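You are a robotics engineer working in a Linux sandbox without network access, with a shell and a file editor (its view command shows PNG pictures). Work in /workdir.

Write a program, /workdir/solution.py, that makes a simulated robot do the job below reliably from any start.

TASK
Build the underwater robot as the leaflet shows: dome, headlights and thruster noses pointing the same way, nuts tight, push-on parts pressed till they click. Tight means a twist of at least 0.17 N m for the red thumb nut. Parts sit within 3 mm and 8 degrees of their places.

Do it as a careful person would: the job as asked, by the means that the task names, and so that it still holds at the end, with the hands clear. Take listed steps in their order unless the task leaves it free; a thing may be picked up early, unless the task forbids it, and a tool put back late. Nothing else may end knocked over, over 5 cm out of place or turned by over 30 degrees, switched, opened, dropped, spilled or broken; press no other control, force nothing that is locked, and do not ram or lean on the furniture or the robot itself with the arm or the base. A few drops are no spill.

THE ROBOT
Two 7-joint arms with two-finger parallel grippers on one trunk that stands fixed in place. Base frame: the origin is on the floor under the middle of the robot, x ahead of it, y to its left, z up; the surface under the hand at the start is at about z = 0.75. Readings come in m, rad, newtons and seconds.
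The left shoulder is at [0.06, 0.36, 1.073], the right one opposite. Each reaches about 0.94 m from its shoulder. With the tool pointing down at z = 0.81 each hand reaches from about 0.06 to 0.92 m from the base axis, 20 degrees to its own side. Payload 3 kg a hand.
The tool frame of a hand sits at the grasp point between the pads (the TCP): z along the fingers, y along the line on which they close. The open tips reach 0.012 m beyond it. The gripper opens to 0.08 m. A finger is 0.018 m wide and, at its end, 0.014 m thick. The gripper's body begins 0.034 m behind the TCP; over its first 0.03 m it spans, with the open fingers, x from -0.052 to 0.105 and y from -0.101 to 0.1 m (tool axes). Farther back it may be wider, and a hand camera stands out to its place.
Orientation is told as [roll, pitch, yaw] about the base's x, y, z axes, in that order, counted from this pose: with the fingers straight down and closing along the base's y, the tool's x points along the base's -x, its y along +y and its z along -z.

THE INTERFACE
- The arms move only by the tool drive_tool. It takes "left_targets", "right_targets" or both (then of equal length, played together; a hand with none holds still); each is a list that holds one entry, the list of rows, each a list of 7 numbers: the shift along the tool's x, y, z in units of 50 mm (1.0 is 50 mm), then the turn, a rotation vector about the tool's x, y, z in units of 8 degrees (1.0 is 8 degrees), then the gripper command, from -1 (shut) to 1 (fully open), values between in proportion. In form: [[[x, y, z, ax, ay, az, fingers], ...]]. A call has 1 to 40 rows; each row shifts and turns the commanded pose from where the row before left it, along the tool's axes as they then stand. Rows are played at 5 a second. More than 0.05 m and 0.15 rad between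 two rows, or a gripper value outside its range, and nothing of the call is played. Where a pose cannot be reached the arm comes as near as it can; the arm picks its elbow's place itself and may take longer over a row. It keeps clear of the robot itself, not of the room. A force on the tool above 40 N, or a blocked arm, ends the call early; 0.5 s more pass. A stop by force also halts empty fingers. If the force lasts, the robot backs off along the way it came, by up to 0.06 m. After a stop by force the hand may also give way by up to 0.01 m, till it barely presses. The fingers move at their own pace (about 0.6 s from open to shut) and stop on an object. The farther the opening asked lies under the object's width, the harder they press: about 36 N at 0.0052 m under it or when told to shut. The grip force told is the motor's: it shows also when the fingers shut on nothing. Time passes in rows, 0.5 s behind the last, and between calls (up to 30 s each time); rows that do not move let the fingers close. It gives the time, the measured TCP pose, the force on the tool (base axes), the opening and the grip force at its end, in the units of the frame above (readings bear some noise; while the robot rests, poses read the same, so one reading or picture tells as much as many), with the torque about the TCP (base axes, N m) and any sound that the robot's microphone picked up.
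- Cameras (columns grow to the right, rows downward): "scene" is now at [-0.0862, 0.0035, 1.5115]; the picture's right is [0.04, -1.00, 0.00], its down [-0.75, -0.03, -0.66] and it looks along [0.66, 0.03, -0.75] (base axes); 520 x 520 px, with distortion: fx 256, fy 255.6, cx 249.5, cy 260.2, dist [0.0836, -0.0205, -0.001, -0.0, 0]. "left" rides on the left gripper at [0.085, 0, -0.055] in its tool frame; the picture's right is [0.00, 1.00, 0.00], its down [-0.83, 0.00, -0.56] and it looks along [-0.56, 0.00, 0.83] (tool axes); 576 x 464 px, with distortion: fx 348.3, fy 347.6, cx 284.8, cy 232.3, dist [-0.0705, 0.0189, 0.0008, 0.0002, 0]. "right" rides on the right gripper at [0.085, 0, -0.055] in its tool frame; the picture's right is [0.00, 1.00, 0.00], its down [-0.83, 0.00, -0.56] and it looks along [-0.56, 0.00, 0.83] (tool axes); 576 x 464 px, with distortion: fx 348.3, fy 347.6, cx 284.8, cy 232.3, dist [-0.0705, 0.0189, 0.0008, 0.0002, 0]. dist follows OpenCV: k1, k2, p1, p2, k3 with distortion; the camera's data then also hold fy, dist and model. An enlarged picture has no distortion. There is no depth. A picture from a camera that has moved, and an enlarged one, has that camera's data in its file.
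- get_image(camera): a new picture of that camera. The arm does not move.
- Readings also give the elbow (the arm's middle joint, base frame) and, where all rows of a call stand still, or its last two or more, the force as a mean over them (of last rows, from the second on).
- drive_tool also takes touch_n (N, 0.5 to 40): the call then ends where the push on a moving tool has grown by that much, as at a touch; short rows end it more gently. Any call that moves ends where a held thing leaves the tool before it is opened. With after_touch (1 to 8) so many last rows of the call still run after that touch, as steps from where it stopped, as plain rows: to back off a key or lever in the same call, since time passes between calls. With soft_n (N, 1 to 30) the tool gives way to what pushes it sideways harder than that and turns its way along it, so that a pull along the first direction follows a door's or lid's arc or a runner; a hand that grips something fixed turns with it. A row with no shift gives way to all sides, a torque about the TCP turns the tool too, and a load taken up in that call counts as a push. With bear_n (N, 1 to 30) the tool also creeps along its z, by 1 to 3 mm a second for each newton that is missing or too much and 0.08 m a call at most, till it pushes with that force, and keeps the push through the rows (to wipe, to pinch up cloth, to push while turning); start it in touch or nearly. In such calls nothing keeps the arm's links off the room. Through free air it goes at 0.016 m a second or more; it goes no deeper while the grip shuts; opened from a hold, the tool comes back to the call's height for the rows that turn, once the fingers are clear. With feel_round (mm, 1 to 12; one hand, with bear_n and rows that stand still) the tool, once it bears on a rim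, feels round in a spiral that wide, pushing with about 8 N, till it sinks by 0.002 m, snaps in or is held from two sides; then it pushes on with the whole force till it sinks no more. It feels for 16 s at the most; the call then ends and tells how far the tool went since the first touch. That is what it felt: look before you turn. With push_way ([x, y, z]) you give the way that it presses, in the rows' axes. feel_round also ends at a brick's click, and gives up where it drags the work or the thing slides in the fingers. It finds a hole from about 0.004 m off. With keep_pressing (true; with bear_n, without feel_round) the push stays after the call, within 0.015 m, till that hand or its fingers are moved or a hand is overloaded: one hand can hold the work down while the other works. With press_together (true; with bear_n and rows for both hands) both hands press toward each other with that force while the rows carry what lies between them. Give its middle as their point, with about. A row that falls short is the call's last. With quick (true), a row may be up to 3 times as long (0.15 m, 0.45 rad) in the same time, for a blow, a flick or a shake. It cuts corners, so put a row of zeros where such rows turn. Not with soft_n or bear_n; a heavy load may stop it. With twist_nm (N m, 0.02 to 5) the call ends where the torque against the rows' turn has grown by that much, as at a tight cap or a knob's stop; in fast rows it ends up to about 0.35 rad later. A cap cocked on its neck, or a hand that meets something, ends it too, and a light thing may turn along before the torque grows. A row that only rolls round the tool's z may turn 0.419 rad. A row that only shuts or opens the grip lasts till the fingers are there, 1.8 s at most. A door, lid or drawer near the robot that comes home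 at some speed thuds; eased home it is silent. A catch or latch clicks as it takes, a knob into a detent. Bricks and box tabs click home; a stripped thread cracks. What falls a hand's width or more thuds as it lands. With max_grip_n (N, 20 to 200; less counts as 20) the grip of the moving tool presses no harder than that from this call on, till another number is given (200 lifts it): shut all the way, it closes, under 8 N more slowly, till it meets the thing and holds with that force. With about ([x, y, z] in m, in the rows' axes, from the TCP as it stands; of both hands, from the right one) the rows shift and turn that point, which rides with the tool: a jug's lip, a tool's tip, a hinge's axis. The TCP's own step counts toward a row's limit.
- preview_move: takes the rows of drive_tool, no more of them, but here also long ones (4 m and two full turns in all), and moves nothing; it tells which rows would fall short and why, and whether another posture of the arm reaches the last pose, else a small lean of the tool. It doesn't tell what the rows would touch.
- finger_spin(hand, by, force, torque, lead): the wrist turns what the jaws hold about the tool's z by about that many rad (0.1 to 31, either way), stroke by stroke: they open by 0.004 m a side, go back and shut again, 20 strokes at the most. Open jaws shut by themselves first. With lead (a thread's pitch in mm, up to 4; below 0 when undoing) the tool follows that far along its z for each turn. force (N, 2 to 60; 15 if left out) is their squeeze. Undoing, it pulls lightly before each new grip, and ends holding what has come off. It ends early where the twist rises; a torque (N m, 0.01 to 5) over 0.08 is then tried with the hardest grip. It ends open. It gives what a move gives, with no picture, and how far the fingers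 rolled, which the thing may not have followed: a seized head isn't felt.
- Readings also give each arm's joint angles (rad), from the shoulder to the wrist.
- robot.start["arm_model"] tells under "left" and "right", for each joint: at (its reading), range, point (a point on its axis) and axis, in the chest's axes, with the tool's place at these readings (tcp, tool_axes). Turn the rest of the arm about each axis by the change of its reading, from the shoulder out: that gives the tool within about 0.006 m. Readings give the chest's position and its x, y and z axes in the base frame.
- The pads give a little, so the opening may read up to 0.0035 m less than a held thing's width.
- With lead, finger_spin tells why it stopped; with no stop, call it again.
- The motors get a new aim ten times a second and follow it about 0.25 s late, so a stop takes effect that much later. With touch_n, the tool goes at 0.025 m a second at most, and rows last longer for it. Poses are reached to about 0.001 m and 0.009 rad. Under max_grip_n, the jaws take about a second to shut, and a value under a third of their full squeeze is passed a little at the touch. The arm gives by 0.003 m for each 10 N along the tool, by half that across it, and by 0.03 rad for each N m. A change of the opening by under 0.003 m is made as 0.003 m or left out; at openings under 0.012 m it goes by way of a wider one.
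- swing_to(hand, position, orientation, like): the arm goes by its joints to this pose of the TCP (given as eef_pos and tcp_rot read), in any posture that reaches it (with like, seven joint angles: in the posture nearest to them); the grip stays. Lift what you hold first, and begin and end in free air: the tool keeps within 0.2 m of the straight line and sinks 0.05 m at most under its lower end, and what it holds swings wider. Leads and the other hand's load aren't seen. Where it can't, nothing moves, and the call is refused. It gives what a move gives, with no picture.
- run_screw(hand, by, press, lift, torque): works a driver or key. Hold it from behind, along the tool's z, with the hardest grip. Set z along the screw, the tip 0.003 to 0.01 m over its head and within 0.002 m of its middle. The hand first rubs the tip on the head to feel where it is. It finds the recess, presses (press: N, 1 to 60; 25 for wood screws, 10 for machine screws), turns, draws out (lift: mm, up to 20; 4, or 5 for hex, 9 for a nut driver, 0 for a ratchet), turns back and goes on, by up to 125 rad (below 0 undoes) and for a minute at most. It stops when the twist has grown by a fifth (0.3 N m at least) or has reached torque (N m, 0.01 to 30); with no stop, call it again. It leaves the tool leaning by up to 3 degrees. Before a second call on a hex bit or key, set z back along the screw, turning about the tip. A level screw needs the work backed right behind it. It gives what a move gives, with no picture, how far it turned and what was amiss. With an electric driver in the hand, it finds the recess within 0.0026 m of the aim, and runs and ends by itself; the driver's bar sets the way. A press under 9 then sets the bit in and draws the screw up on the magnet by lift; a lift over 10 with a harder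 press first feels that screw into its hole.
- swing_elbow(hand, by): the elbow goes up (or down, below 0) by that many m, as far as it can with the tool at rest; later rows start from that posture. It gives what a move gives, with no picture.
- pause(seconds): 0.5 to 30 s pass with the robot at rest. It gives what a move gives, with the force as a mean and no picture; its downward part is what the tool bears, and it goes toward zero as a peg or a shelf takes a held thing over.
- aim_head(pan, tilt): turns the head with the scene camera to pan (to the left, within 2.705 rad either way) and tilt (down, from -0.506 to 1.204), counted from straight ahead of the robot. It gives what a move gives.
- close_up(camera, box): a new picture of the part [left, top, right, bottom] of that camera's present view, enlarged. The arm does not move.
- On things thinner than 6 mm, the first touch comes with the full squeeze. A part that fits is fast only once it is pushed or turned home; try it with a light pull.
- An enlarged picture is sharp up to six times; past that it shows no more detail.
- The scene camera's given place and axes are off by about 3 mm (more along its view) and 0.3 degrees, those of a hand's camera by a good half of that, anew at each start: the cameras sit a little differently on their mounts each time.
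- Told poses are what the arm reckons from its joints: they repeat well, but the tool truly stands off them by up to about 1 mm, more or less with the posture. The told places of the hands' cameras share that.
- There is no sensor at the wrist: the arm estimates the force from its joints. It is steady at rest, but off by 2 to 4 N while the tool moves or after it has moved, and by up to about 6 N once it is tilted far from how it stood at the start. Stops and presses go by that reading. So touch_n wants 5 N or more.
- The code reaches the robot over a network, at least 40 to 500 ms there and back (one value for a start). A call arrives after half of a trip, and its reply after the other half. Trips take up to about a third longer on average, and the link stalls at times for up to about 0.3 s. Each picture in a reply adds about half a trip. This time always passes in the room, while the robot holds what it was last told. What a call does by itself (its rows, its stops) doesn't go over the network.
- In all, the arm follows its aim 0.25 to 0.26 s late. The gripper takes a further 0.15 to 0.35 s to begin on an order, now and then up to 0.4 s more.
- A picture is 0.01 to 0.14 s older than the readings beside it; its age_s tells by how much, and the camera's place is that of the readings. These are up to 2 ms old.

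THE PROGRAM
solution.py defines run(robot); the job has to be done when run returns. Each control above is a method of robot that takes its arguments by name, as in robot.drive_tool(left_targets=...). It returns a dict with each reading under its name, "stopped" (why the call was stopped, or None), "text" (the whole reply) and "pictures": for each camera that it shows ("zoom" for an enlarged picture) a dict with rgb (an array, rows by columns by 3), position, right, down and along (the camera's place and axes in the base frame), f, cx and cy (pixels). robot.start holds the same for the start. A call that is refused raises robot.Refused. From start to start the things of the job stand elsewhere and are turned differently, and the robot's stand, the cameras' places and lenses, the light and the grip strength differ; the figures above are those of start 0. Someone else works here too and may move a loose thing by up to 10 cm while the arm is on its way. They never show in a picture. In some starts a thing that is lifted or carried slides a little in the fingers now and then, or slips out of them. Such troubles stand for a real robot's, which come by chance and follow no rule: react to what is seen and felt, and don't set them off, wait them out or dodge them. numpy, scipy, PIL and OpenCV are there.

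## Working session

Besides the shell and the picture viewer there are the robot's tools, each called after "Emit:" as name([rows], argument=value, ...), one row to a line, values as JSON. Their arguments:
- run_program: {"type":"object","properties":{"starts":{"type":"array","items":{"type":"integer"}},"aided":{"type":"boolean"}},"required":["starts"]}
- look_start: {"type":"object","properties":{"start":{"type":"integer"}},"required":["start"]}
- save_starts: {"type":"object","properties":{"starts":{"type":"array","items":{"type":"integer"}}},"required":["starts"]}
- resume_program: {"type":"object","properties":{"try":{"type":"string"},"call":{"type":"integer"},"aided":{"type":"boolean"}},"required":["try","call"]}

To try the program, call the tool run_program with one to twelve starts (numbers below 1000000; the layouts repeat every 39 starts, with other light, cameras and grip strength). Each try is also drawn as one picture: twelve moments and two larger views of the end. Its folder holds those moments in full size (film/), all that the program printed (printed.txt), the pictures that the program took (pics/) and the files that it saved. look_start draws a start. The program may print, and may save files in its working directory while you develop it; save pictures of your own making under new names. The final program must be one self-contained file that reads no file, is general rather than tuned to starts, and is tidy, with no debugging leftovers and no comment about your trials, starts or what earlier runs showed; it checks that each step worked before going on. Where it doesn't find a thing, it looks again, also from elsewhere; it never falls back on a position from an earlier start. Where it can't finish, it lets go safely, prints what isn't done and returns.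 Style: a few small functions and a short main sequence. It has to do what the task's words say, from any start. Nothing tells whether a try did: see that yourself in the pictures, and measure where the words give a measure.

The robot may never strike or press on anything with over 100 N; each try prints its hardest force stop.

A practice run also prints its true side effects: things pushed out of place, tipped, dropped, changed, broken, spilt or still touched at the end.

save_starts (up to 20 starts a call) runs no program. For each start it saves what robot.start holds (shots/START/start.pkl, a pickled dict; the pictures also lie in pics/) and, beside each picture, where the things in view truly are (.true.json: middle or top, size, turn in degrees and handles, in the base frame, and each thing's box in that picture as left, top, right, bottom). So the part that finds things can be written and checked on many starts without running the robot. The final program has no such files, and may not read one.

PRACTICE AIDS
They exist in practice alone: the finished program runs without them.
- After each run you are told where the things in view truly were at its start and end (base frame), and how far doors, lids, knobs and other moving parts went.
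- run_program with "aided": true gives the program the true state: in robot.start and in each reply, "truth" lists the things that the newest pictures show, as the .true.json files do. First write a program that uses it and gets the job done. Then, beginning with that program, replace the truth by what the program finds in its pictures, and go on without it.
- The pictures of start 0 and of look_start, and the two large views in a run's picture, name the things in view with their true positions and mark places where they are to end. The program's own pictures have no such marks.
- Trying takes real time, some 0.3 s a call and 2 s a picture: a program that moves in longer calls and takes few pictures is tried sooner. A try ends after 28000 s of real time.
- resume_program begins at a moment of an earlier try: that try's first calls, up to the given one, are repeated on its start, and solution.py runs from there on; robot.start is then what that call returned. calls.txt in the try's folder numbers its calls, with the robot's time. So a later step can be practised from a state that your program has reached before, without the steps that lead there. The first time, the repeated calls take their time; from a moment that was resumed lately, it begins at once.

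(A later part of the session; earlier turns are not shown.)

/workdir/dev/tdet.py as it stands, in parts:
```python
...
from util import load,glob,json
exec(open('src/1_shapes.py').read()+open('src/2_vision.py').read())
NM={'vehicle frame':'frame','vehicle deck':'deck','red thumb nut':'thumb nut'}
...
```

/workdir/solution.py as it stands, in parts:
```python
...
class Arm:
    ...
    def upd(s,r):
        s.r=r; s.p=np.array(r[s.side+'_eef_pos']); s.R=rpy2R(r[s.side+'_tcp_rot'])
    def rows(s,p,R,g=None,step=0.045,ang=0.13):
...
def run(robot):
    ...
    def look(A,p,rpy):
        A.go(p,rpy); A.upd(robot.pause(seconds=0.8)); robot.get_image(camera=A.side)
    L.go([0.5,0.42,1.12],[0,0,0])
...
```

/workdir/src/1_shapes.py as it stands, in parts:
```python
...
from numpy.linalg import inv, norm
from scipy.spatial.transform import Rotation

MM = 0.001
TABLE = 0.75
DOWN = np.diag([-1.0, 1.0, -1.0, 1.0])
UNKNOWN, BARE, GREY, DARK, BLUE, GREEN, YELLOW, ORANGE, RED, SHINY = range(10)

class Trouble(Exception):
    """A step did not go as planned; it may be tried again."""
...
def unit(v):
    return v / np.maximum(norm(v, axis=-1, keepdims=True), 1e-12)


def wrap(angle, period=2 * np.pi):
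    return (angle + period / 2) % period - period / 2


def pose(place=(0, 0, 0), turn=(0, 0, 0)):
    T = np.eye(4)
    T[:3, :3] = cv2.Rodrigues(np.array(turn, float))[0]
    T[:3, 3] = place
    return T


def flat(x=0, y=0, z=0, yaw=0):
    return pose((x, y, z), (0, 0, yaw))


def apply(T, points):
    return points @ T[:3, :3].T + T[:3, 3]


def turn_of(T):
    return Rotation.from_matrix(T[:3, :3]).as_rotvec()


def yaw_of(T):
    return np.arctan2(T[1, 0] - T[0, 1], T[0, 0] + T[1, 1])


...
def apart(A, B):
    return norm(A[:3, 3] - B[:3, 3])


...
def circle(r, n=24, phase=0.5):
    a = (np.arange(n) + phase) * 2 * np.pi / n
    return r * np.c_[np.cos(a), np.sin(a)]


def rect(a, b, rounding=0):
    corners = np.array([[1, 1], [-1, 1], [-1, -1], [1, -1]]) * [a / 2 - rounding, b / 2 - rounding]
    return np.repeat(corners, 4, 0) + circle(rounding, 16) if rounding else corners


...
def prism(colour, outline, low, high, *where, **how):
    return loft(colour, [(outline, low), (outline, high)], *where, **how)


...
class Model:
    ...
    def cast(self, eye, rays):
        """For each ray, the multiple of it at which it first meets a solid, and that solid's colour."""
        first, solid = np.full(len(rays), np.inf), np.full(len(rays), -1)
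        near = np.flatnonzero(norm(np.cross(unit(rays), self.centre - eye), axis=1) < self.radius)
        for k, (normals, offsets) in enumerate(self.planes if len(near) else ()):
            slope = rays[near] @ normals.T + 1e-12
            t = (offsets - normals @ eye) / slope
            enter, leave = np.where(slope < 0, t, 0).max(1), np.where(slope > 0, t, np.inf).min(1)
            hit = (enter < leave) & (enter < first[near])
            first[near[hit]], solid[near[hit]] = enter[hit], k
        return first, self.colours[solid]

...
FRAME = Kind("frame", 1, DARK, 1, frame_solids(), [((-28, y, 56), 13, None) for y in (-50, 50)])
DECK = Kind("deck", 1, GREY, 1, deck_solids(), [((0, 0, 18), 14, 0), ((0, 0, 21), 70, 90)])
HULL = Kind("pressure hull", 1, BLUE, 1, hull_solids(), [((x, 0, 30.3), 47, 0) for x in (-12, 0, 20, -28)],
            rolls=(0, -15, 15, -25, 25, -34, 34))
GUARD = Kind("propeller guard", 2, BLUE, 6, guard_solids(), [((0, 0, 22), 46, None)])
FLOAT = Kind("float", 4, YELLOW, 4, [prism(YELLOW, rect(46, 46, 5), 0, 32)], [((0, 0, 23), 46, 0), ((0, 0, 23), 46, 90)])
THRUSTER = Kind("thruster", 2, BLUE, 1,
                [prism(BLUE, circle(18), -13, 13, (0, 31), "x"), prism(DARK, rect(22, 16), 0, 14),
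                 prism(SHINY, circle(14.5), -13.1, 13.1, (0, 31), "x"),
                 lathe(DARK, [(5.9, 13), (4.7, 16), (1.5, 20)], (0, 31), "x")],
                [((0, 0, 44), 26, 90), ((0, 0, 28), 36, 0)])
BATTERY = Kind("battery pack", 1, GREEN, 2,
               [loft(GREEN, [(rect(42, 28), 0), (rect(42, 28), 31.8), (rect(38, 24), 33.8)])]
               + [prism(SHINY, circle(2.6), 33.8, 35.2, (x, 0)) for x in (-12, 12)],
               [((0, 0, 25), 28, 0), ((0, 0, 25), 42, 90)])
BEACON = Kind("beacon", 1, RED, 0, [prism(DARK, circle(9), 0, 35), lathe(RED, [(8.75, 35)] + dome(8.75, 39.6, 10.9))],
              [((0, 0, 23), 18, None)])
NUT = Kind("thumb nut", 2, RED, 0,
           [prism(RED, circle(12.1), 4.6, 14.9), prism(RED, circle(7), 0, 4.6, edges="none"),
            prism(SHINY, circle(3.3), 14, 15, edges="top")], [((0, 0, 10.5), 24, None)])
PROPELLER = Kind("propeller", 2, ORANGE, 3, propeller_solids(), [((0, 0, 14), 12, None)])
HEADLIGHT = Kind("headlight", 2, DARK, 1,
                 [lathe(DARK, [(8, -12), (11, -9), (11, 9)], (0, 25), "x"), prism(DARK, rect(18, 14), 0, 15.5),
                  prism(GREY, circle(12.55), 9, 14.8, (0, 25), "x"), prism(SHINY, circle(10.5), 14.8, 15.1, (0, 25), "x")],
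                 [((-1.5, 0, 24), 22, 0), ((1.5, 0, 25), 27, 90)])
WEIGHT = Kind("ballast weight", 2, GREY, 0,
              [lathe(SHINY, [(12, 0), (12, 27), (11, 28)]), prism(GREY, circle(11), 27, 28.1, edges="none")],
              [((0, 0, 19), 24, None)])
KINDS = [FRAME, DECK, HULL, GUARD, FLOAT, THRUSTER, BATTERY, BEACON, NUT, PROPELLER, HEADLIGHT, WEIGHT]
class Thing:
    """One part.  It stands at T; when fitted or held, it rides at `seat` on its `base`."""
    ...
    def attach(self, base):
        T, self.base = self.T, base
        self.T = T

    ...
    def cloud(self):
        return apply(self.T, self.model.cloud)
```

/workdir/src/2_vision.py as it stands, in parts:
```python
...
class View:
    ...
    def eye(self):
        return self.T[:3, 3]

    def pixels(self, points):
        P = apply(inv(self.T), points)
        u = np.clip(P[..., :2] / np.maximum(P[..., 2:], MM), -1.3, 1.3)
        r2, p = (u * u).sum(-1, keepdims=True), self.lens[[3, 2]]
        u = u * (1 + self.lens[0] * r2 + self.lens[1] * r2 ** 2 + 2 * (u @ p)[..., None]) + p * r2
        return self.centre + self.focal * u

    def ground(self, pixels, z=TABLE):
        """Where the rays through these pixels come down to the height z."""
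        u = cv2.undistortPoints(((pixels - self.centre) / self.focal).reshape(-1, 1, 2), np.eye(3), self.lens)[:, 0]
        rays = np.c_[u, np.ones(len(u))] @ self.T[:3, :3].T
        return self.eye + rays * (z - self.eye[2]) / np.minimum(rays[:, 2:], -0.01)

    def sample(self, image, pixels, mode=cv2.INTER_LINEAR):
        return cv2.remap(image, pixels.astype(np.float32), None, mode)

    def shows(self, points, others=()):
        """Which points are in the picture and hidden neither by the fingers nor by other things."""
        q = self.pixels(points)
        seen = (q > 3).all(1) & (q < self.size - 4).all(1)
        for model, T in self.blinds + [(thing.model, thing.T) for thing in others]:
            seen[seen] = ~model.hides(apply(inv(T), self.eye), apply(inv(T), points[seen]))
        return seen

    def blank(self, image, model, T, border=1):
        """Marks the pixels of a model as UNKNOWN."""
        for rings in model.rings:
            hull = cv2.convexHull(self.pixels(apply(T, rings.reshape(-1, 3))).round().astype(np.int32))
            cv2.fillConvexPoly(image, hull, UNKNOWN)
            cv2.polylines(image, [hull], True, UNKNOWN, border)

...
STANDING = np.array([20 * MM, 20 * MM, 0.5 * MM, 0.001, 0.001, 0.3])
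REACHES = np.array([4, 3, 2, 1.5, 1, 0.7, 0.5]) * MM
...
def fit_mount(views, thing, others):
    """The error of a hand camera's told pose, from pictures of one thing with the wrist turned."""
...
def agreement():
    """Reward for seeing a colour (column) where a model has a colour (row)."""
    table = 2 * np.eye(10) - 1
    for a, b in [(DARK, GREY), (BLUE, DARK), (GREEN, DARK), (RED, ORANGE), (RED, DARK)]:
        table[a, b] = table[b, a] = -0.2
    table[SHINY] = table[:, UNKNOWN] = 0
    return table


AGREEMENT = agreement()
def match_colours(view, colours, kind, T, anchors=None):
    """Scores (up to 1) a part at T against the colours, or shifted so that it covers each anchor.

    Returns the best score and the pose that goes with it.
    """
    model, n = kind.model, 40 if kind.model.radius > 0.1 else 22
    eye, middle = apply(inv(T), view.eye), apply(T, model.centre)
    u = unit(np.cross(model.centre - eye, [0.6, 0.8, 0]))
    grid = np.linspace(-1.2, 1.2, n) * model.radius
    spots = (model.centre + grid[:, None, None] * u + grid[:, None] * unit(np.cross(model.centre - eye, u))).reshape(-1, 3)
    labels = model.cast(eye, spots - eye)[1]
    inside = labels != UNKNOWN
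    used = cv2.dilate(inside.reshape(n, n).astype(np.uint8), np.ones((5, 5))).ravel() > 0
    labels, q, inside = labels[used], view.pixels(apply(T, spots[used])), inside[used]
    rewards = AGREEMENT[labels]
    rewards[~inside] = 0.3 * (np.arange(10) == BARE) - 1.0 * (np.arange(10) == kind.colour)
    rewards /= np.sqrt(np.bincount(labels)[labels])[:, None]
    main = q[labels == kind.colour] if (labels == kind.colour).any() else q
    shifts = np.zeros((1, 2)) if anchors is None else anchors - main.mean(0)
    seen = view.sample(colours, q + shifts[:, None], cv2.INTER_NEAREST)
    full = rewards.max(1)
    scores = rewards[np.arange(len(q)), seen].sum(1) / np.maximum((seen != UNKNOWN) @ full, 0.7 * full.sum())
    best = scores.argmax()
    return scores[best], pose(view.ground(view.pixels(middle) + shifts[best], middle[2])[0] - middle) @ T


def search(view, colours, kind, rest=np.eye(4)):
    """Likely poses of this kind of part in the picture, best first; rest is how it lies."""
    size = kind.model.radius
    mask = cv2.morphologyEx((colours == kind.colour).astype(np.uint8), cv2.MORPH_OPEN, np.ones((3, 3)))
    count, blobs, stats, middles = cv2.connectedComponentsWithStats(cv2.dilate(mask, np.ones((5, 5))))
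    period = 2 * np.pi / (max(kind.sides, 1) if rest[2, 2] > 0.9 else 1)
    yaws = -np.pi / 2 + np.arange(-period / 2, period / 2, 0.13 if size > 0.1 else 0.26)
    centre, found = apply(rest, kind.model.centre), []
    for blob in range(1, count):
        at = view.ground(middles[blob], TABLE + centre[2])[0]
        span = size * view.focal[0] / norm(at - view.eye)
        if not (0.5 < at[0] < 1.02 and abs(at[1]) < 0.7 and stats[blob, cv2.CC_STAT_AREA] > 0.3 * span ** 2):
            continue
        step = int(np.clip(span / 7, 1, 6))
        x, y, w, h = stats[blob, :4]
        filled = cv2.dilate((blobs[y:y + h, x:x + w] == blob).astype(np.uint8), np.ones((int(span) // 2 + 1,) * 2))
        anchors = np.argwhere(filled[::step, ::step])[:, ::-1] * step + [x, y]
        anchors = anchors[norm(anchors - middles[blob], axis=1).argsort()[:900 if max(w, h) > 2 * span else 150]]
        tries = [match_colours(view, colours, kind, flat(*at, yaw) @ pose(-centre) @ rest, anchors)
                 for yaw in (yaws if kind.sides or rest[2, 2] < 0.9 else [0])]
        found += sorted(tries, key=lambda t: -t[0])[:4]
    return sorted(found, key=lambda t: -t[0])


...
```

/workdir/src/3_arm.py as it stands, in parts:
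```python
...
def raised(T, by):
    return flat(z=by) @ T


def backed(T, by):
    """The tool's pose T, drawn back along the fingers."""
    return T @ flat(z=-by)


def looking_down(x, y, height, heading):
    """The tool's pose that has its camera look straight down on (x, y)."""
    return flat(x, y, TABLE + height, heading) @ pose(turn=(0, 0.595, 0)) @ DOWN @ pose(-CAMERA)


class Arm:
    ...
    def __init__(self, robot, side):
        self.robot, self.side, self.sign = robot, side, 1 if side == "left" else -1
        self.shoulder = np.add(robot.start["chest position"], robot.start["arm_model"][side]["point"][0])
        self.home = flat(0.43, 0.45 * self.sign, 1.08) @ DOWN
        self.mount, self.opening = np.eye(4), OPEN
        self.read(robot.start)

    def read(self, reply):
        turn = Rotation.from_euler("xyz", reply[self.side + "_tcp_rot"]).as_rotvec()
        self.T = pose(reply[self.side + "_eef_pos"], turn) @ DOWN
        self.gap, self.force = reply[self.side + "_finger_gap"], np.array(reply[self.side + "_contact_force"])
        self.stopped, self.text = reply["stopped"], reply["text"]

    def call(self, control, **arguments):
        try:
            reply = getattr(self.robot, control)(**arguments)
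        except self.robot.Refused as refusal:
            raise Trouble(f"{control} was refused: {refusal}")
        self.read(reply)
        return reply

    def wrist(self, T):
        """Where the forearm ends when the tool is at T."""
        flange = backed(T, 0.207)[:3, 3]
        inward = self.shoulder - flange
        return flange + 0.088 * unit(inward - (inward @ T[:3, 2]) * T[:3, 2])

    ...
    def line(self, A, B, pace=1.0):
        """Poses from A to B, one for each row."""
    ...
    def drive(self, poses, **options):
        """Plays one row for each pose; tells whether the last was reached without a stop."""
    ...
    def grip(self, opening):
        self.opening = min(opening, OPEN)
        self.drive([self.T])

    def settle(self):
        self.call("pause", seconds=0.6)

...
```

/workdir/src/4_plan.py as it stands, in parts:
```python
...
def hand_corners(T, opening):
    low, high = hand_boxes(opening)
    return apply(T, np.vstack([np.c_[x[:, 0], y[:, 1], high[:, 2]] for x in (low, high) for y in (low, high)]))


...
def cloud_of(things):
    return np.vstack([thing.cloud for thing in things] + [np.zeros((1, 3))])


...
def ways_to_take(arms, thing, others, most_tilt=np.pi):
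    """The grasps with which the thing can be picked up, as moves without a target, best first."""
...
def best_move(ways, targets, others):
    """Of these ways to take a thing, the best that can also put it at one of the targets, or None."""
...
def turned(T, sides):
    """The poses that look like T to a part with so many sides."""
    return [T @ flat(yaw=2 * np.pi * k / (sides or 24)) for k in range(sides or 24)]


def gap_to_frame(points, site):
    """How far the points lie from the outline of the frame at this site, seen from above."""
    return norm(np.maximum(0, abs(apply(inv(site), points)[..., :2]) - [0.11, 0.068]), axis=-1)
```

```bash
cd /workdir; python3 - <<'E'
s=open('src/2_vision.py').read()
a=s.index('def search(view')
s=s[:a]+'''def search(view, colours, kind, near, rest=np.eye(4)):
    """Likely poses of this kind of part at places that pass the test `near`; rest is how it lies."""
    size = kind.model.radius
    mask = cv2.morphologyEx((colours == kind.colour).astype(np.uint8), cv2.MORPH_OPEN, np.ones((3, 3)))
    count, blobs, stats, middles = cv2.connectedComponentsWithStats(cv2.dilate(mask, np.ones((5, 5))))
    period = 2 * np.pi / (max(kind.sides, 1) if rest[2, 2] > 0.9 else 1)
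    yaws = np.arange(0, period, 0.13 if size > 0.1 else 0.26)
    centre, found = apply(rest, kind.model.centre), []
    for blob in range(1, count):
        at = view.ground(middles[blob], TABLE + centre[2])[0]
        span = size * view.focal[0] / norm(at - view.eye)
        if not near(at) or stats[blob, cv2.CC_STAT_AREA] < 0.3 * span ** 2:
            continue
        step = int(np.clip(span / 7, 1, 6))
        x, y, w, h = stats[blob, :4]
        filled = cv2.dilate((blobs[y:y + h, x:x + w] == blob).astype(np.uint8), np.ones((int(span) // 2 + 1,) * 2))
        anchors = np.argwhere(filled[::step, ::step])[:, ::-1] * step + [x, y]
        anchors = anchors[norm(anchors - middles[blob], axis=1).argsort()[:900 if max(w, h) > 2 * span else 150]]
        tries = [match_colours(view, colours, kind, flat(*at, yaw) @ pose(-centre) @ rest, anchors)
                 for yaw in (yaws if kind.sides or rest[2, 2] < 0.9 else [0])]
        found += sorted(tries, key=lambda t: -t[0])[:3]
    return [T for score, T in sorted(found, key=lambda t: -t[0])[:6] if score > 0.25]


def colours_without(view, things):
    colours = view.colours.copy()
    for thing in things:
        view.blank(colours, thing.model, thing.T, 3)
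    return colours


def measure(view, kind, T, others):
    """Fits a part that stands at about T, also turned where that is hard to tell; returns score and pose."""
    colours, reaches = colours_without(view, others), np.r_[kind.model.radius / 12, REACHES]
    best = 0, T
    for turn in {THRUSTER: (0, 180), GUARD: (0, 20, 40)}.get(kind, (0,)):
        fitted, edges = fit_edges(view, kind.model, T @ flat(yaw=np.radians(turn)), others, reaches=reaches)
        best = max(best, (0.7 * match_colours(view, colours, kind, fitted)[0] + 0.3 * edges, fitted), key=lambda t: t[0])
    return best


def detect(views, kind, others):
    """The best-fitting part of this kind that is none of the others, or None."""
    best = 0.55, None
    for view in views:
        def near(at):
            distances = [norm(other.eye - at) for other in views if other.shows(at[None])[0]]
            return norm(view.eye - at) < min(distances, default=0) + 0.03 and 0.5 < at[0] < 1 and abs(at[1]) < 0.6

        for T in search(view, colours_without(view, others), kind, near):
            best = max(best, measure(view, kind, T, others), key=lambda t: t[0])
    return None if best[1] is None else Thing(kind, best[1])


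def table_outline(views):
    """The outline of the bare table top that the views show."""
    grid = np.dstack(np.meshgrid(np.arange(0.4, 1, 0.005), np.arange(-0.7, 0.7, 0.005), TABLE))
    bare = sum(view.sample(view.colours, view.pixels(grid), cv2.INTER_NEAREST) == BARE for view in views) > 0
    _, blobs, stats, _ = cv2.connectedComponentsWithStats(cv2.erode(bare.astype(np.uint8), np.ones((5, 5))))
    return cv2.convexHull(grid[blobs == 1 + stats[1:, cv2.CC_STAT_AREA].argmax(), :2].astype(np.float32))


'''
s=s.replace('''    labels = model.cast(eye, spots - eye)[1]
    inside = labels != UNKNOWN
    used = cv2.dilate(inside.reshape(n, n).astype(np.uint8), np.ones((5, 5))).ravel() > 0
    labels, q, inside = labels[used], view.pixels(apply(T, spots[used])), inside[used]
    rewards = AGREEMENT[labels]
    rewards[~inside] = 0.3 * (np.arange(10) == BARE) - 1.0 * (np.arange(10) == kind.colour)
    rewards /= np.sqrt(np.bincount(labels)[labels])[:, None]
''','''    solids = model.cast(eye, spots - eye)[1]
    used = cv2.dilate((solids >= 0).reshape(n, n).astype(np.uint8), np.ones((5, 5))).ravel() > 0
    solids, q = solids[used], view.pixels(apply(T, spots[used]))
    labels = model.colours[solids]
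    rewards = AGREEMENT[labels]
    rewards[solids < 0] = 0.3 * (np.arange(10) == BARE) - 1.0 * (np.arange(10) == kind.colour)
    rewards /= np.sqrt(np.bincount(solids + 1)[solids + 1])[:, None]
''')
s=s.replace('''    table[SHINY] = table[:, UNKNOWN] = 0
''','''    table[SHINY] = table[:, UNKNOWN] = 0
    table[ROTOR] = np.arange(11) == ORANGE
''').replace("2 * np.eye(10) - 1","2 * np.eye(11) - 1").replace("np.arange(10)","np.arange(11)")
open('src/2_vision.py','w').write(s)
s=open('src/1_shapes.py').read()
s=s.replace("RED, SHINY = range(10)","RED, SHINY, ROTOR = range(11)")
s=s.replace("return first, self.colours[solid]","return first, solid").replace("and that solid's colour.","and which (-1: none).")
s=s.replace("prism(SHINY, circle(14.5), -13.1, 13.1, (0, 31), \"x\"),","prism(ROTOR, circle(14.5), -13.1, -12, (0, 31), \"x\"), prism(SHINY, circle(14.5), 12, 13.1, (0, 31), \"x\"),")
open('src/1_shapes.py','w').write(s)
E
cat > src/5_bench.py <<'E'
# ---------------------------------------------------------------- knowing the bench

class Bench:
    """The two arms and what is known of the table and the parts."""

    def __init__(self, robot):
        self.arms = [Arm(robot, "right"), Arm(robot, "left")]
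        self.things, self.outline, self.site = [], None, None

    def the(self, kind):
        return next(thing for thing in self.things if thing.kind is kind)

    def others(self, *things):
        return [thing for thing in self.things if thing not in things]

    def loose(self, kind=None):
        return [t for t in self.things if t.base is None and (t.kind is kind or kind is None and t.kind is not FRAME)]

    def missing(self):
        return [kind for kind in KINDS for _ in range(kind.count - sum(thing.kind is kind for thing in self.things))]

    def held(self, arm):
        return next((thing for thing in self.things if thing.base is arm), None)


def travel(bench, arm, goal):
    """Goes up, across and down to the goal, clear of everything, with the other arm out of the way."""
    for other in bench.arms:
        if other is not arm and apart(other.T, other.home) > 0.02:
            fly(bench, other, other.home)
    fly(bench, arm, goal)


def fly(bench, arm, goal):
    held = bench.held(arm)
    points = cloud_of(bench.others(held))
    load = apply(held.seat, held.model.cloud[::5]) if held else np.zeros((1, 3))
    height = max(arm.T[2, 3], goal[2, 3])
    for T in [arm.T] + arm.line(arm.T, goal):
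        top = points[norm(points[:, :2] - T[:2, 3], axis=1) < 0.14, 2].max(initial=TABLE)
        lowest = min(hand_corners(T, OPEN)[:, 2].min(), apply(T, load)[:, 2].min(), arm.wrist(T)[2] - 0.1)
        height = max(height, top + 0.015 + T[2, 3] - lowest)
    way = [raised(T, height - T[2, 3]) for T in (arm.T, goal)]
    if not arm.move(way[0], way[0], way[1], way[1], goal):
        raise Trouble(f"the {arm.side} arm was stopped on its way: {arm.stopped}")


def overview(bench, x=0.74, shift=0.0):
    views = []
    for arm, ys in zip(bench.arms, [(-0.02, -0.24), (0.17, 0.38)]):
        for y in ys:
            arm.opening = OPEN
            travel(bench, arm, looking_down(x, y + shift, 0.42, np.pi))
            views.append(arm.look())
    return views


def find_parts(bench, views):
    for kind in bench.missing():
        thing = detect(views, kind, bench.things)
        bench.things += [thing] if thing else []


def calibrate(bench, arm):
    """Finds how the camera sits on the hand, from looking at the frame with the wrist turned three ways."""
    frame, views = bench.the(FRAME), []
    x, y, _ = arm.shoulder + unit(frame.middle - arm.shoulder) * min(0.74, norm(frame.middle - arm.shoulder) - 0.1)
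    for heading in (1.7, 0.3, -1.1):
        travel(bench, arm, flat(x, y, TABLE + 0.19, -arm.sign * heading) @ DOWN)
        views.append(arm.look())
    arm.mount, frame.T = fit_mount(views, frame, bench.others(frame))


def survey(bench):
    """Looks over the table, from other places if need be, till every part is known."""
    for x, shift in [(0.74, 0), (0.66, 0.08), (0.8, -0.08)]:
        if bench.missing():
            views = overview(bench, x, shift)
            bench.outline = table_outline(views) if bench.outline is None else bench.outline
            find_parts(bench, views)
    if bench.missing():
        raise Trouble("not found: " + ", ".join(kind.name for kind in bench.missing()))


def check_loose(bench, view, wanted):
    """Measures the loose parts that the view shows well; forgets those that are no longer there."""
    for thing in bench.loose() + [bench.the(FRAME)]:
        others = bench.others(thing)
        clear = unit(view.eye - thing.middle)[2] > 0.6 and view.shows(thing.cloud[::7], others).mean() > 0.85
        if thing is wanted or clear and thing.kind is not FRAME:
            score, T = measure(view, thing.kind, thing.T, others)
            if score > 0.45:
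                thing.T = T
            elif thing.kind is not FRAME:
                bench.things.remove(thing)
    if bench.missing():
        raise Trouble(f"a {bench.missing()[0].name} is not where it was")


E
cat > src/6_steps.py <<'E'
# ---------------------------------------------------------------- taking and putting

IN_HAND = np.array([1.5 * MM, 0.7 * MM, 1.5 * MM, 0.005, 0.05, 0.03])


def take(bench, thing, move):
    """Looks at the thing from close by and grips it."""
    arm, grasp = move.arm, move.grasp
    planned = thing.T @ grasp.T
    arm.opening = min(grasp.width + 8 * MM, OPEN)
    travel(bench, arm, backed(planned, HOVER))
    check_loose(bench, arm.look(), thing)
    T = thing.T @ grasp.T
    if apart(T, planned) > 8 * MM or norm(turn_of(inv(T) @ planned)) > 0.15:
        raise Trouble(f"the {thing.kind.name} stands otherwise than it seemed")
    if not (arm.move(backed(T, HOVER - 5 * MM), backed(T, 35 * MM)) and arm.move(T, touch_n=8)):
        raise Trouble(f"the fingers met something beside the {thing.kind.name}")
    arm.grip(0)
    if not -4 * MM < arm.gap - grasp.width < 2 * MM:
        arm.grip(grasp.width + 8 * MM)
        raise Trouble(f"the {thing.kind.name} is not between the fingers")
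    thing.attach(arm)


def let_go(arm, thing, base=None):
    thing.attach(base)
    arm.grip(arm.gap + 5 * MM)
    arm.move(backed(arm.T, 20 * MM), pace=0.2)
    arm.move(backed(arm.T, HOVER - 20 * MM))


def measure_held(bench, arm, thing, view):
    thing.T = fit_edges(view, thing.model, thing.T, bench.others(thing), IN_HAND, arm.T, REACHES[1:])[0]


def put_down(bench, thing, move):
    arm = move.arm
    travel(bench, arm, raised(move.target, 15 * MM) @ inv(thing.seat))
    measure_held(bench, arm, thing, arm.look())
    arm.move(raised(move.target, -1.0 * MM) @ inv(thing.seat), pace=0.05, touch_n=7)
    thing.T = move.target
    let_go(arm, thing)
    check_loose(bench, arm.look(), thing)


def free_spots(bench, thing):
    """Places on the table where the thing is out of the way and easy to take again, best first."""
    x, y = np.meshgrid(np.arange(0.5, 0.86, 0.01), np.arange(-0.6, 0.6, 0.01))
    spots, size = np.c_[x.ravel(), y.ravel(), np.full(x.size, TABLE)], norm(thing.model.cloud[:, :2], axis=1).max()
    edge = np.array([cv2.pointPolygonTest(bench.outline, spot[:2], True) for spot in spots])
    room = KDTree(cloud_of(bench.others(thing))[:, :2]).query(spots[:, :2])[0] - size
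    site = np.min([gap_to_frame(spots, T) for T in (bench.the(FRAME).T, bench.site)], 0) - size
    stretch = np.min([norm(spots[:, :2] - arm.shoulder[:2], axis=1) for arm in bench.arms], 0)
    cost = norm(spots - thing.T[:3, 3], axis=1) - 6 * np.minimum(room, 0.03) - 3 * np.minimum(site, 0.06)
    good = (edge > size + 0.015) & (room > 0.012) & (site > 0.035) & (stretch < 0.77)
    return spots[good][cost[good].argsort()]


def move_aside(bench, thing):
    """Carries the thing to a free spot."""
    others = bench.others(thing)
    ways = ways_to_take(bench.arms, thing, others)
    for spot in free_spots(bench, thing)[:200:4]:
        yaws = [yaw_of(thing.T)] if thing.kind.sides != 1 else [-np.pi / 2, -np.pi / 2 - 0.5, -np.pi / 2 + 0.5]
        move = best_move(ways, [flat(*spot, yaw) for yaw in yaws], others)
        if move:
            take(bench, thing, move)
            return put_down(bench, thing, move)
    raise Trouble(f"there is no way to move the {thing.kind.name} aside")


# ---------------------------------------------------------------- the frame

def in_the_way(bench, site):
    """The loose parts that stand on the frame's way to the site, or too close to it to be taken."""
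    way = [pose((bench.the(FRAME).T - site)[:3, 3] * share) @ site for share in (0.3, 0.6)]
    return [thing for thing in bench.loose()
            if gap_to_frame(thing.cloud[::5], site).min() < 0.035
            or min(gap_to_frame(thing.cloud[::5], T).min() for T in way) < 0.008]


def choose_site(bench):
    """A pose for the frame where the hands reach every seat, with the fewest parts to move first."""
    frame, sites = bench.the(FRAME), []
    for x, y, yaw in product(np.arange(0.55, 0.75, 0.01), np.arange(-0.14, 0.15, 0.01), (-1.75, -1.57, -1.4)):
        site = flat(x, y, TABLE, yaw)
        corners = apply(site, np.c_[rect(0.22, 0.136), np.zeros(4)])
        seats = apply(site, np.c_[rect(0.16, 0.09), np.zeros(4)])
        stretch = [norm(seats[:, :2] - arm.shoulder[:2], axis=1).max() for arm in bench.arms]
        if max(stretch) < 0.79 and min(cv2.pointPolygonTest(bench.outline, c[:2], True) for c in corners) > 0.005:
            sites.append((len(in_the_way(bench, site)) + 2 * apart(site, frame.T) + abs(yaw + 1.57), site))
    if not sites:
        raise Trouble("there is no place within reach for the frame")
    return min(sites, key=lambda s: s[0])[1]


def bring_frame(bench):
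    frame = bench.the(FRAME)
    others = bench.others(frame)
    move = best_move(ways_to_take(bench.arms, frame, others, 0), [bench.site], others)
    if not move:
        raise Trouble("there is no way to move the frame")
    take(bench, frame, move)
    arm, goal = move.arm, bench.site @ inv(frame.seat)
    arm.move(raised(arm.T, 5 * MM), raised(goal, 5 * MM), goal, pace=0.15)
    let_go(arm, frame)
    check_loose(bench, arm.look(), frame)


def prepare(bench):
    """Does the next thing that is needed to have the frame within reach; tells whether it is."""
    if bench.site is None:
        for arm in bench.arms[::-1]:
            calibrate(bench, arm)
        bench.site = choose_site(bench)
    if apart(bench.the(FRAME).T, bench.site) < 6 * MM:
        return True
    hindering = in_the_way(bench, bench.site)
    if hindering:
        move_aside(bench, min(hindering, key=lambda thing: thing.T[0, 3]))
    else:
        bring_frame(bench)
    return False


# ---------------------------------------------------------------- fitting

Seat = namedtuple("Seat", "kind base T depth fastening")


def seats(kind, base, places, z, depth, fastening=None):
    return [Seat(kind, base, flat(x * MM, y * MM, z * MM), depth * MM, fastening) for x, y in places]


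def refit_frame(bench, view):
    frame = bench.the(FRAME)
    base = next((thing for thing in bench.things if thing.kind is DECK and thing.base is frame), frame)
    doubt = np.array([3 * MM, 3 * MM, 1 * MM, 0.003, 0.003, 0.03])
    T, share = fit_edges(view, base.model, base.T, bench.others(base), doubt)
    frame.T = T @ inv(base.T) @ frame.T


def line_up(bench, arm, thing, base, seat, height):
    """Brings the held thing exactly over its seat."""
    travel(bench, arm, raised(base.T @ seat, height) @ inv(thing.seat))
    for _ in range(3):
        view = arm.look()
        refit_frame(bench, view)
        measure_held(bench, arm, thing, view)
        goal = raised(base.T @ seat, height) @ inv(thing.seat)
        if apart(goal, arm.T) < 2 * MM:
            return
        arm.move(goal)


def insert(bench, arm, thing, base, seat, T):
    def goal(height):
        return raised(base.T @ T, height) @ inv(thing.seat)

    def left():
        return thing.T[2, 3] - (base.T @ T)[2, 3]

    line_up(bench, arm, thing, base, T, seat.depth + 10 * MM)
    arm.move(goal(seat.depth + 3 * MM), pace=0.1)
    arm.settle()
    arm.move(goal(-2.5 * MM), pace=0.035, touch_n=8)
    NOTE('insert', thing.kind.name, 'left', left() / MM, 'off', (inv(base.T @ T) @ thing.T)[:3, 3] / MM)
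    if seat.fastening:
        seat.fastening(arm, thing, left)
    elif left() > 2.5 * MM:
        arm.drive([arm.T], bear_n=10, feel_round=3)
        NOTE('felt', left() / MM)


def press_home(arm, thing, left):
    arm.drive([arm.T] * 10, bear_n=25)
    NOTE('pressed', left() / MM, arm.text)


def screw_tight(arm, thing, left):
    thing.attach(None)
    for _ in range(4):
        arm.call("finger_spin", hand=arm.side, by=31, torque=0.22, lead=1.0)
        NOTE('spun', arm.text)
        if "twist" in arm.text:
            break


def install(bench, seat):
    """Does the next thing that is needed to fill the seat; tells whether it is filled."""
    base = bench.the(seat.base)
    moves = []
    for thing in bench.loose(seat.kind):
        others = bench.others(thing)
        ways = ways_to_take(bench.arms, thing, others, 0.01 if seat.fastening else np.pi)
        moves.append((best_move(ways, turned(base.T @ seat.T, seat.kind.sides), others), thing))
    move, thing = min(moves, key=lambda m: m[0].cost if m[0] else np.inf)
    if not move:
        move_aside(bench, thing)
        return False
    T = inv(base.T) @ move.target
    take(bench, thing, move)
    insert(bench, move.arm, thing, base, seat, T)
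    let_go(move.arm, thing, base)
    thing.seat = T
    view = move.arm.look()
    refit_frame(bench, view)
    found, share = fit_edges(view, thing.model, thing.T, bench.others(thing), np.array([2 * MM] * 3 + [0.03] * 3))
    NOTE('verify', thing.kind.name, (inv(thing.T) @ found)[:3, 3] / MM, np.degrees(turn_of(inv(thing.T) @ found)), share)
    return True


LEAFLET = (seats(WEIGHT, FRAME, [(22, 45), (22, -45)], 13, 9) + seats(BATTERY, FRAME, [(-81, 0)], 13, 9)
           + seats(HEADLIGHT, FRAME, [(76, 45), (76, -45)], 13, 9) + seats(THRUSTER, FRAME, [(-76, 45), (-76, -45)], 13, 9)
           + seats(HULL, FRAME, [(12.05, 0)], 13, 9) + seats(DECK, FRAME, [(0, 0)], 76, 13)
           + seats(NUT, DECK, [(-28, 50), (-28, -50)], 4, 9, screw_tight)
           + seats(PROPELLER, DECK, [(22, 45), (22, -45)], 6, 8, press_home)
           + seats(BEACON, DECK, [(-80, 0)], 4, 11, press_home) + seats(GUARD, DECK, [(22, 45), (22, -45)], 4, 6, press_home)
           + seats(FLOAT, DECK, product((80, -80), (44, -44)), 4, 11, press_home))


def achieve(bench, step, *arguments):
    for _ in range(12):
        try:
            survey(bench)
            if step(bench, *arguments):
                return
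        except Trouble as trouble:
            NOTE('TROUBLE', trouble)
            if any(bench.held(arm) for arm in bench.arms):
                raise
    raise Trouble("too many tries")


def run(robot):
    bench = Bench(robot)
    achieve(bench, prepare)
    for seat in LEAFLET:
        achieve(bench, install, seat)
E
sed -i 's/^from scipy.spatial.transform import Rotation/from scipy.spatial import KDTree\nfrom scipy.spatial.transform import Rotation/' src/1_shapes.py
cat > dev/wrap.py <<'E'


# ================================================================ DEV WRAPPER
import pickle as _pk, base64 as _b64, time as _time, traceback as _tb, json as _json
_log = open('log.txt', 'w'); _N = [0, 0.0]; _truth = {}
def _fmt(a):
    if isinstance(a, (float, np.floating)): return f'{a:.2f}'
    if isinstance(a, np.ndarray): return '[' + ' '.join(f'{v:.2f}' for v in a.ravel()) + ']'
    return str(a)
def NOTE(*a):
    _log.write(f'#{_N[0]} {_N[1]:.0f}s ' + ' '.join(map(_fmt, a)) + '\n'); _log.flush()
_call = Arm.call
_KEYS = ('clock', 'left_', 'right_', 'chest', 'head pan')
def _call2(self, control, **kw):
    _N[0] += 1
    r = _call(self, control, **kw); _N[1] = r['clock']
    extra = ' | '.join(l for l in r['text'].split('\n') if l and not l.startswith(_KEYS) and 'joints allow' not in l)
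    o = {k: (len(v[0]) if k.endswith('targets') else v) for k, v in kw.items()}
    NOTE('   .', control, o, self.T[:3, 3] / MM, np.degrees(np.array(r[self.side + '_tcp_rot'])), 'gap', self.gap / MM, 'F', self.force, 'STOP ' + str(self.stopped) if self.stopped else '', extra if control != 'get_image' else '')
    if 'truth' in r and r['truth']: _truth['now'] = r['truth']
    return r
Arm.call = _call2
def _state(bench):
    idx = lambda b: None if b is None else (b.side if isinstance(b, Arm) else bench.things.index(b))
    d = {k: v for k, v in vars(bench).items() if k not in ('arms', 'things')}
    d['things'] = [(KINDS.index(t.kind), t.seat, idx(t.base)) for t in bench.things]
    d['arms'] = [(a.mount, a.opening, a.shoulder) for a in bench.arms]
    return d
def _restore(bench, d):
    for k, v in d.items():
        if k not in ('arms', 'things'): setattr(bench, k, v)
    bench.things = [Thing(KINDS[k], T) for k, T, _ in d['things']]
    for t, (_, _, b) in zip(bench.things, d['things']):
        t.base = None if b is None else next(a for a in bench.arms if a.side == b) if isinstance(b, str) else bench.things[b]
    for a, (m, o, s) in zip(bench.arms, d['arms']): a.mount, a.opening, a.shoulder = m, o, s
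_states = {}; _B = [None]; _looks = {}
def _save(tag):
    _states[_N[0]] = (tag, _state(_B[0])); _pk.dump(_states, open('states.pkl', 'wb'))
_look = Arm.look
def _look2(self):
    v = _look(self); _save('look ' + self.side); return v
Arm.look = _look2
def _traced(name, show=None):
    f = globals()[name]
    def g(*a, **k):
        d = [x.kind.name + ('@' + _fmt(x.T[:3, 3] / MM) + _fmt(np.degrees(yaw_of(x.T))) if isinstance(x, Thing) else _fmt(x.T[:2, 3] / MM)) if isinstance(x, (Thing, Seat)) else
             f'{x.arm.side} cost {x.cost:.1f} tilt {np.degrees(x.grasp.tilt):.0f} rank {x.grasp.rank} to {_fmt(x.target[:3, 3] / MM)}' if isinstance(x, Move) else '' for x in a]
        if name in ('install', 'prepare'): _save(name)
        NOTE('>', name, *[x for x in d if x]); return f(*a, **k)
    globals()[name] = g
for _n in TRACED: _traced(_n)
_fit = fit_edges
def fit_edges(view, model, T, others=(), doubt=STANDING, *a, **k):
    R = _fit(view, model, T, others, doubt, *a, **k)
    if doubt is not STANDING:
        D = inv(T) @ R[0]
        NOTE('   fit', next(kk.name for kk in KINDS if kk.model is model), 'moved', D[:3, 3] / MM, np.degrees(turn_of(D)), 'share', R[1])
    return R
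_measure = measure; _chk = check_loose
def check_loose(bench, view, wanted):
    global measure
    def m(view, kind, T, others, *a, **k):
        s, R = _measure(view, kind, T, others, *a, **k)
        if s < 0.6 or apart(T, R) > 3 * MM or kind is wanted.kind: NOTE('   seen', kind.name, R[:3, 3] / MM, 'moved', (R - T)[:3, 3] / MM, np.degrees(wrap(yaw_of(R) - yaw_of(T))), 'score', s)
        return s, R
    measure = m
    try: return _chk(bench, view, wanted)
    finally: measure = _measure
_Bench = Bench.__init__
def _init(self, robot):
    _Bench(self, robot); _B[0] = self
    if RESUME: _restore(self, _pk.loads(_b64.b64decode(RESUME[1]))); _N[0] = RESUME[0]
Bench.__init__ = _init
_run = run
def run(robot):
    t0 = _time.process_time()
    if RESUME and 'arm_model' not in robot.start:
        robot.start['arm_model'] = {s: {'point': [[0.06, y, 0]]} for s, y in (('left', .36), ('right', -.36))}
    try: (EXPERIMENT if 'EXPERIMENT' in globals() else _run)(robot)
    except Exception: NOTE(_tb.format_exc()); print(_tb.format_exc()[-600:])
    _save('end'); NOTE('cpu', _time.process_time() - t0)
E
cat > dev/build.py <<'E'
"""build.py [final] [try call] [exp=file] [skip=n]"""
import sys,glob,pickle,base64,re
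a=sys.argv[1:]
src=''.join(open(f).read() for f in sorted(glob.glob('/workdir/src/*.py')))
if a==['final']:
    src=''.join(l for l in src.splitlines(True) if not l.strip().startswith('NOTE('))
    open('/workdir/solution.py','w').write(src); sys.exit()
opt=dict(x.split('=') for x in a if '=' in x); a=[x for x in a if '=' not in x]
res='None'
if a:
    st=pickle.load(open(f'/workdir/runs/{a[0]}/states.pkl','rb')); n=int(a[1]); print(st[n][0])
    res=repr((n,base64.b64encode(pickle.dumps(st[n][1])).decode()))
tr=[n for n in 'take put_down move_aside bring_frame install prepare overview calibrate stand_up recover insert'.split() if f'def {n}(' in src]
src+=f'\nRESUME={res}\nTRACED={tr}\n'
if 'skip' in opt: src+=f'LEAFLET=LEAFLET[{opt["skip"]}:]\n'
src+=open('/workdir/dev/wrap.py').read()
if 'exp' in opt: src+=open(opt['exp']).read()
open('/workdir/solution.py','w').write(src)
E
cat > /tmp/e1.py <<'E'
def EXPERIMENT(robot):
    bench=Bench(robot); survey(bench)
    for a in bench.arms[::-1]:
        calibrate(bench,a); NOTE('mount',a.mount[:3,3]/MM,turn_of(a.mount)*1000,bench.the(FRAME).T[:3,3]/MM,np.degrees(yaw_of(bench.the(FRAME).T)))
    for t in bench.things: NOTE(t.kind.name,t.middle/MM,np.degrees(yaw_of(t.T)))
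    NOTE(bench.outline)
E
python3 dev/build.py exp=/tmp/e1.py; python3 -c "
import time;t=time.time()
import os; os.chdir('/tmp'); exec(open('/workdir/solution.py').read()); print(time.time()-t)"
```

```text
1.710618257522583
```

Emit:
run_program(starts=[2])

```text
start 2: the program ran to its end; ended at 12 s after 4 calls; force stops 0; side effects: none; picture: runs/009_start2/film.png
truly, at the start (base frame, m): vehicle frame middle [0.752, 0.096, 0.794], turned -91.0 degrees; pressure hull middle [0.889, -0.068, 0.779], turned -69.0 degrees; vehicle deck middle [0.838, 0.392, 0.767], turned -107.0 degrees; ballast weight middle [0.719, -0.055, 0.764], turned -76.0 degrees; ballast weight middle [0.772, -0.17, 0.764], turned -96.0 degrees; battery pack middle [0.791, -0.326, 0.768], turned -106.0 degrees; thruster middle [0.775, -0.109, 0.774], turned -115.0 degrees; headlight middle [0.72, -0.174, 0.769], turned -70.0 degrees; red thumb nut middle [0.634, -0.089, 0.757], turned -97.0 degrees; propeller middle [0.665, -0.221, 0.759], turned -83.0 degrees; propeller guard middle [0.609, 0.184, 0.764], turned -96.0 degrees; float middle [0.641, 0.256, 0.766], turned -92.0 degrees; float middle [0.669, 0.334, 0.766], turned -77.0 degrees; thruster middle [0.831, -0.194, 0.774], turned -97.0 degrees; headlight middle [0.587, -0.287, 0.769], turned -83.0 degrees; red thumb nut middle [0.659, -0.15, 0.757], turned -93.0 degrees
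truly, at the end (base frame, m): vehicle frame middle [0.752, 0.096, 0.794], turned -91.0 degrees; pressure hull middle [0.889, -0.068, 0.779], turned -69.0 degrees; vehicle deck middle [0.838, 0.392, 0.767], turned -107.0 degrees; ballast weight middle [0.719, -0.055, 0.764], turned -76.0 degrees; ballast weight middle [0.772, -0.17, 0.764], turned -96.0 degrees; battery pack middle [0.791, -0.326, 0.768], turned -106.0 degrees; thruster middle [0.775, -0.109, 0.774], turned -115.0 degrees; headlight middle [0.72, -0.174, 0.769], turned -70.0 degrees; red thumb nut middle [0.634, -0.089, 0.757], turned -97.0 degrees; propeller middle [0.665, -0.221, 0.759], turned -83.0 degrees; propeller guard middle [0.609, 0.184, 0.764], turned -96.0 degrees; float middle [0.641, 0.256, 0.766], turned -92.0 degrees; float middle [0.669, 0.334, 0.766], turned -77.0 degrees; thruster middle [0.831, -0.194, 0.774], turned -97.0 degrees; headlight middle [0.587, -0.287, 0.769], turned -83.0 degrees; red thumb nut middle [0.659, -0.15, 0.757], turned -93.0 degrees
('look ' + self.side); return v
  File "solution.py", line 634, in look
    picture = self.call("get_image", camera=self.side)["pictures"][self.side]
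              ~~~~~~~~~^^^^^^^^^^^^^^^^^^^^^^^^^^^^^^^
  File "solution.py", line 1078, in _call2
    r = _call(self, control, **kw); _N[1] = r['clock']
  File "solution.py", line 583, in call
    self.read(reply)
    ~~~~~~~~~^^^^^^^
  File "solution.py", line 573, in read
    turn = Rotation.from_euler("xyz", reply[self.side + "_tcp_rot"]).as_rotvec()
                                      ~~~~~^^^^^^^^^^^^^^^^^^^^^^^^
KeyError: 'right_tcp_rot'
```

```bash
cd /workdir; python3 - <<'E'
s=open('src/3_arm.py').read()
s=s.replace('''picture = self.call("get_image", camera=self.side)["pictures"][self.side]''','''picture = self.robot.get_image(camera=self.side)["pictures"][self.side]''')
s=s.replace('''            reply = getattr(self.robot, control)(**arguments)
''','''            reply = getattr(self.robot, control)(**arguments)
''')
open('src/3_arm.py','w').write(s)
s=open('dev/wrap.py').read()
s=s.replace("v = _look(self); _save('look ' + self.side); return v","v = _look(self); _N[0] += 1; NOTE('   look', self.side); _save('look ' + self.side); return v")
open('dev/wrap.py','w').write(s)
E
python3 dev/build.py exp=/tmp/e1.py
```

```text
(no output)
```

Emit:
run_program(starts=[2])

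```text
start 2: the program ran to its end; ended at 99 s after 33 calls; force stops 0; side effects: none; picture: runs/010_start2/film.png
truly, at the start (base frame, m): vehicle frame middle [0.752, 0.096, 0.794], turned -91.0 degrees; pressure hull middle [0.889, -0.068, 0.779], turned -69.0 degrees; vehicle deck middle [0.838, 0.392, 0.767], turned -107.0 degrees; ballast weight middle [0.719, -0.055, 0.764], turned -76.0 degrees; ballast weight middle [0.772, -0.17, 0.764], turned -96.0 degrees; battery pack middle [0.791, -0.326, 0.768], turned -106.0 degrees; thruster middle [0.775, -0.109, 0.774], turned -115.0 degrees; headlight middle [0.72, -0.174, 0.769], turned -70.0 degrees; red thumb nut middle [0.634, -0.089, 0.757], turned -97.0 degrees; propeller middle [0.665, -0.221, 0.759], turned -83.0 degrees; propeller guard middle [0.609, 0.184, 0.764], turned -96.0 degrees; float middle [0.641, 0.256, 0.766], turned -92.0 degrees; float middle [0.669, 0.334, 0.766], turned -77.0 degrees; thruster middle [0.831, -0.194, 0.774], turned -97.0 degrees; headlight middle [0.587, -0.287, 0.769], turned -83.0 degrees; red thumb nut middle [0.659, -0.15, 0.757], turned -93.0 degrees
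truly, at the end (base frame, m): vehicle frame middle [0.752, 0.096, 0.794], turned -91.0 degrees; pressure hull middle [0.889, -0.068, 0.779], turned -69.0 degrees; vehicle deck middle [0.838, 0.392, 0.767], turned -107.0 degrees; ballast weight middle [0.719, -0.055, 0.764], turned -76.0 degrees; ballast weight middle [0.772, -0.17, 0.764], turned -96.0 degrees; battery pack middle [0.791, -0.326, 0.768], turned -106.0 degrees; thruster middle [0.775, -0.109, 0.774], turned -115.0 degrees; headlight middle [0.72, -0.174, 0.769], turned -70.0 degrees; red thumb nut middle [0.634, -0.089, 0.757], turned -97.0 degrees; propeller middle [0.665, -0.221, 0.759], turned -83.0 degrees; propeller guard middle [0.609, 0.184, 0.764], turned -96.0 degrees; float middle [0.641, 0.256, 0.766], turned -92.0 degrees; float middle [0.669, 0.334, 0.766], turned -77.0 degrees; thruster middle [0.831, -0.194, 0.774], turned -97.0 degrees; headlight middle [0.587, -0.287, 0.769], turned -83.0 degrees; red thumb nut middle [0.659, -0.15, 0.757], turned -93.0 degrees
```

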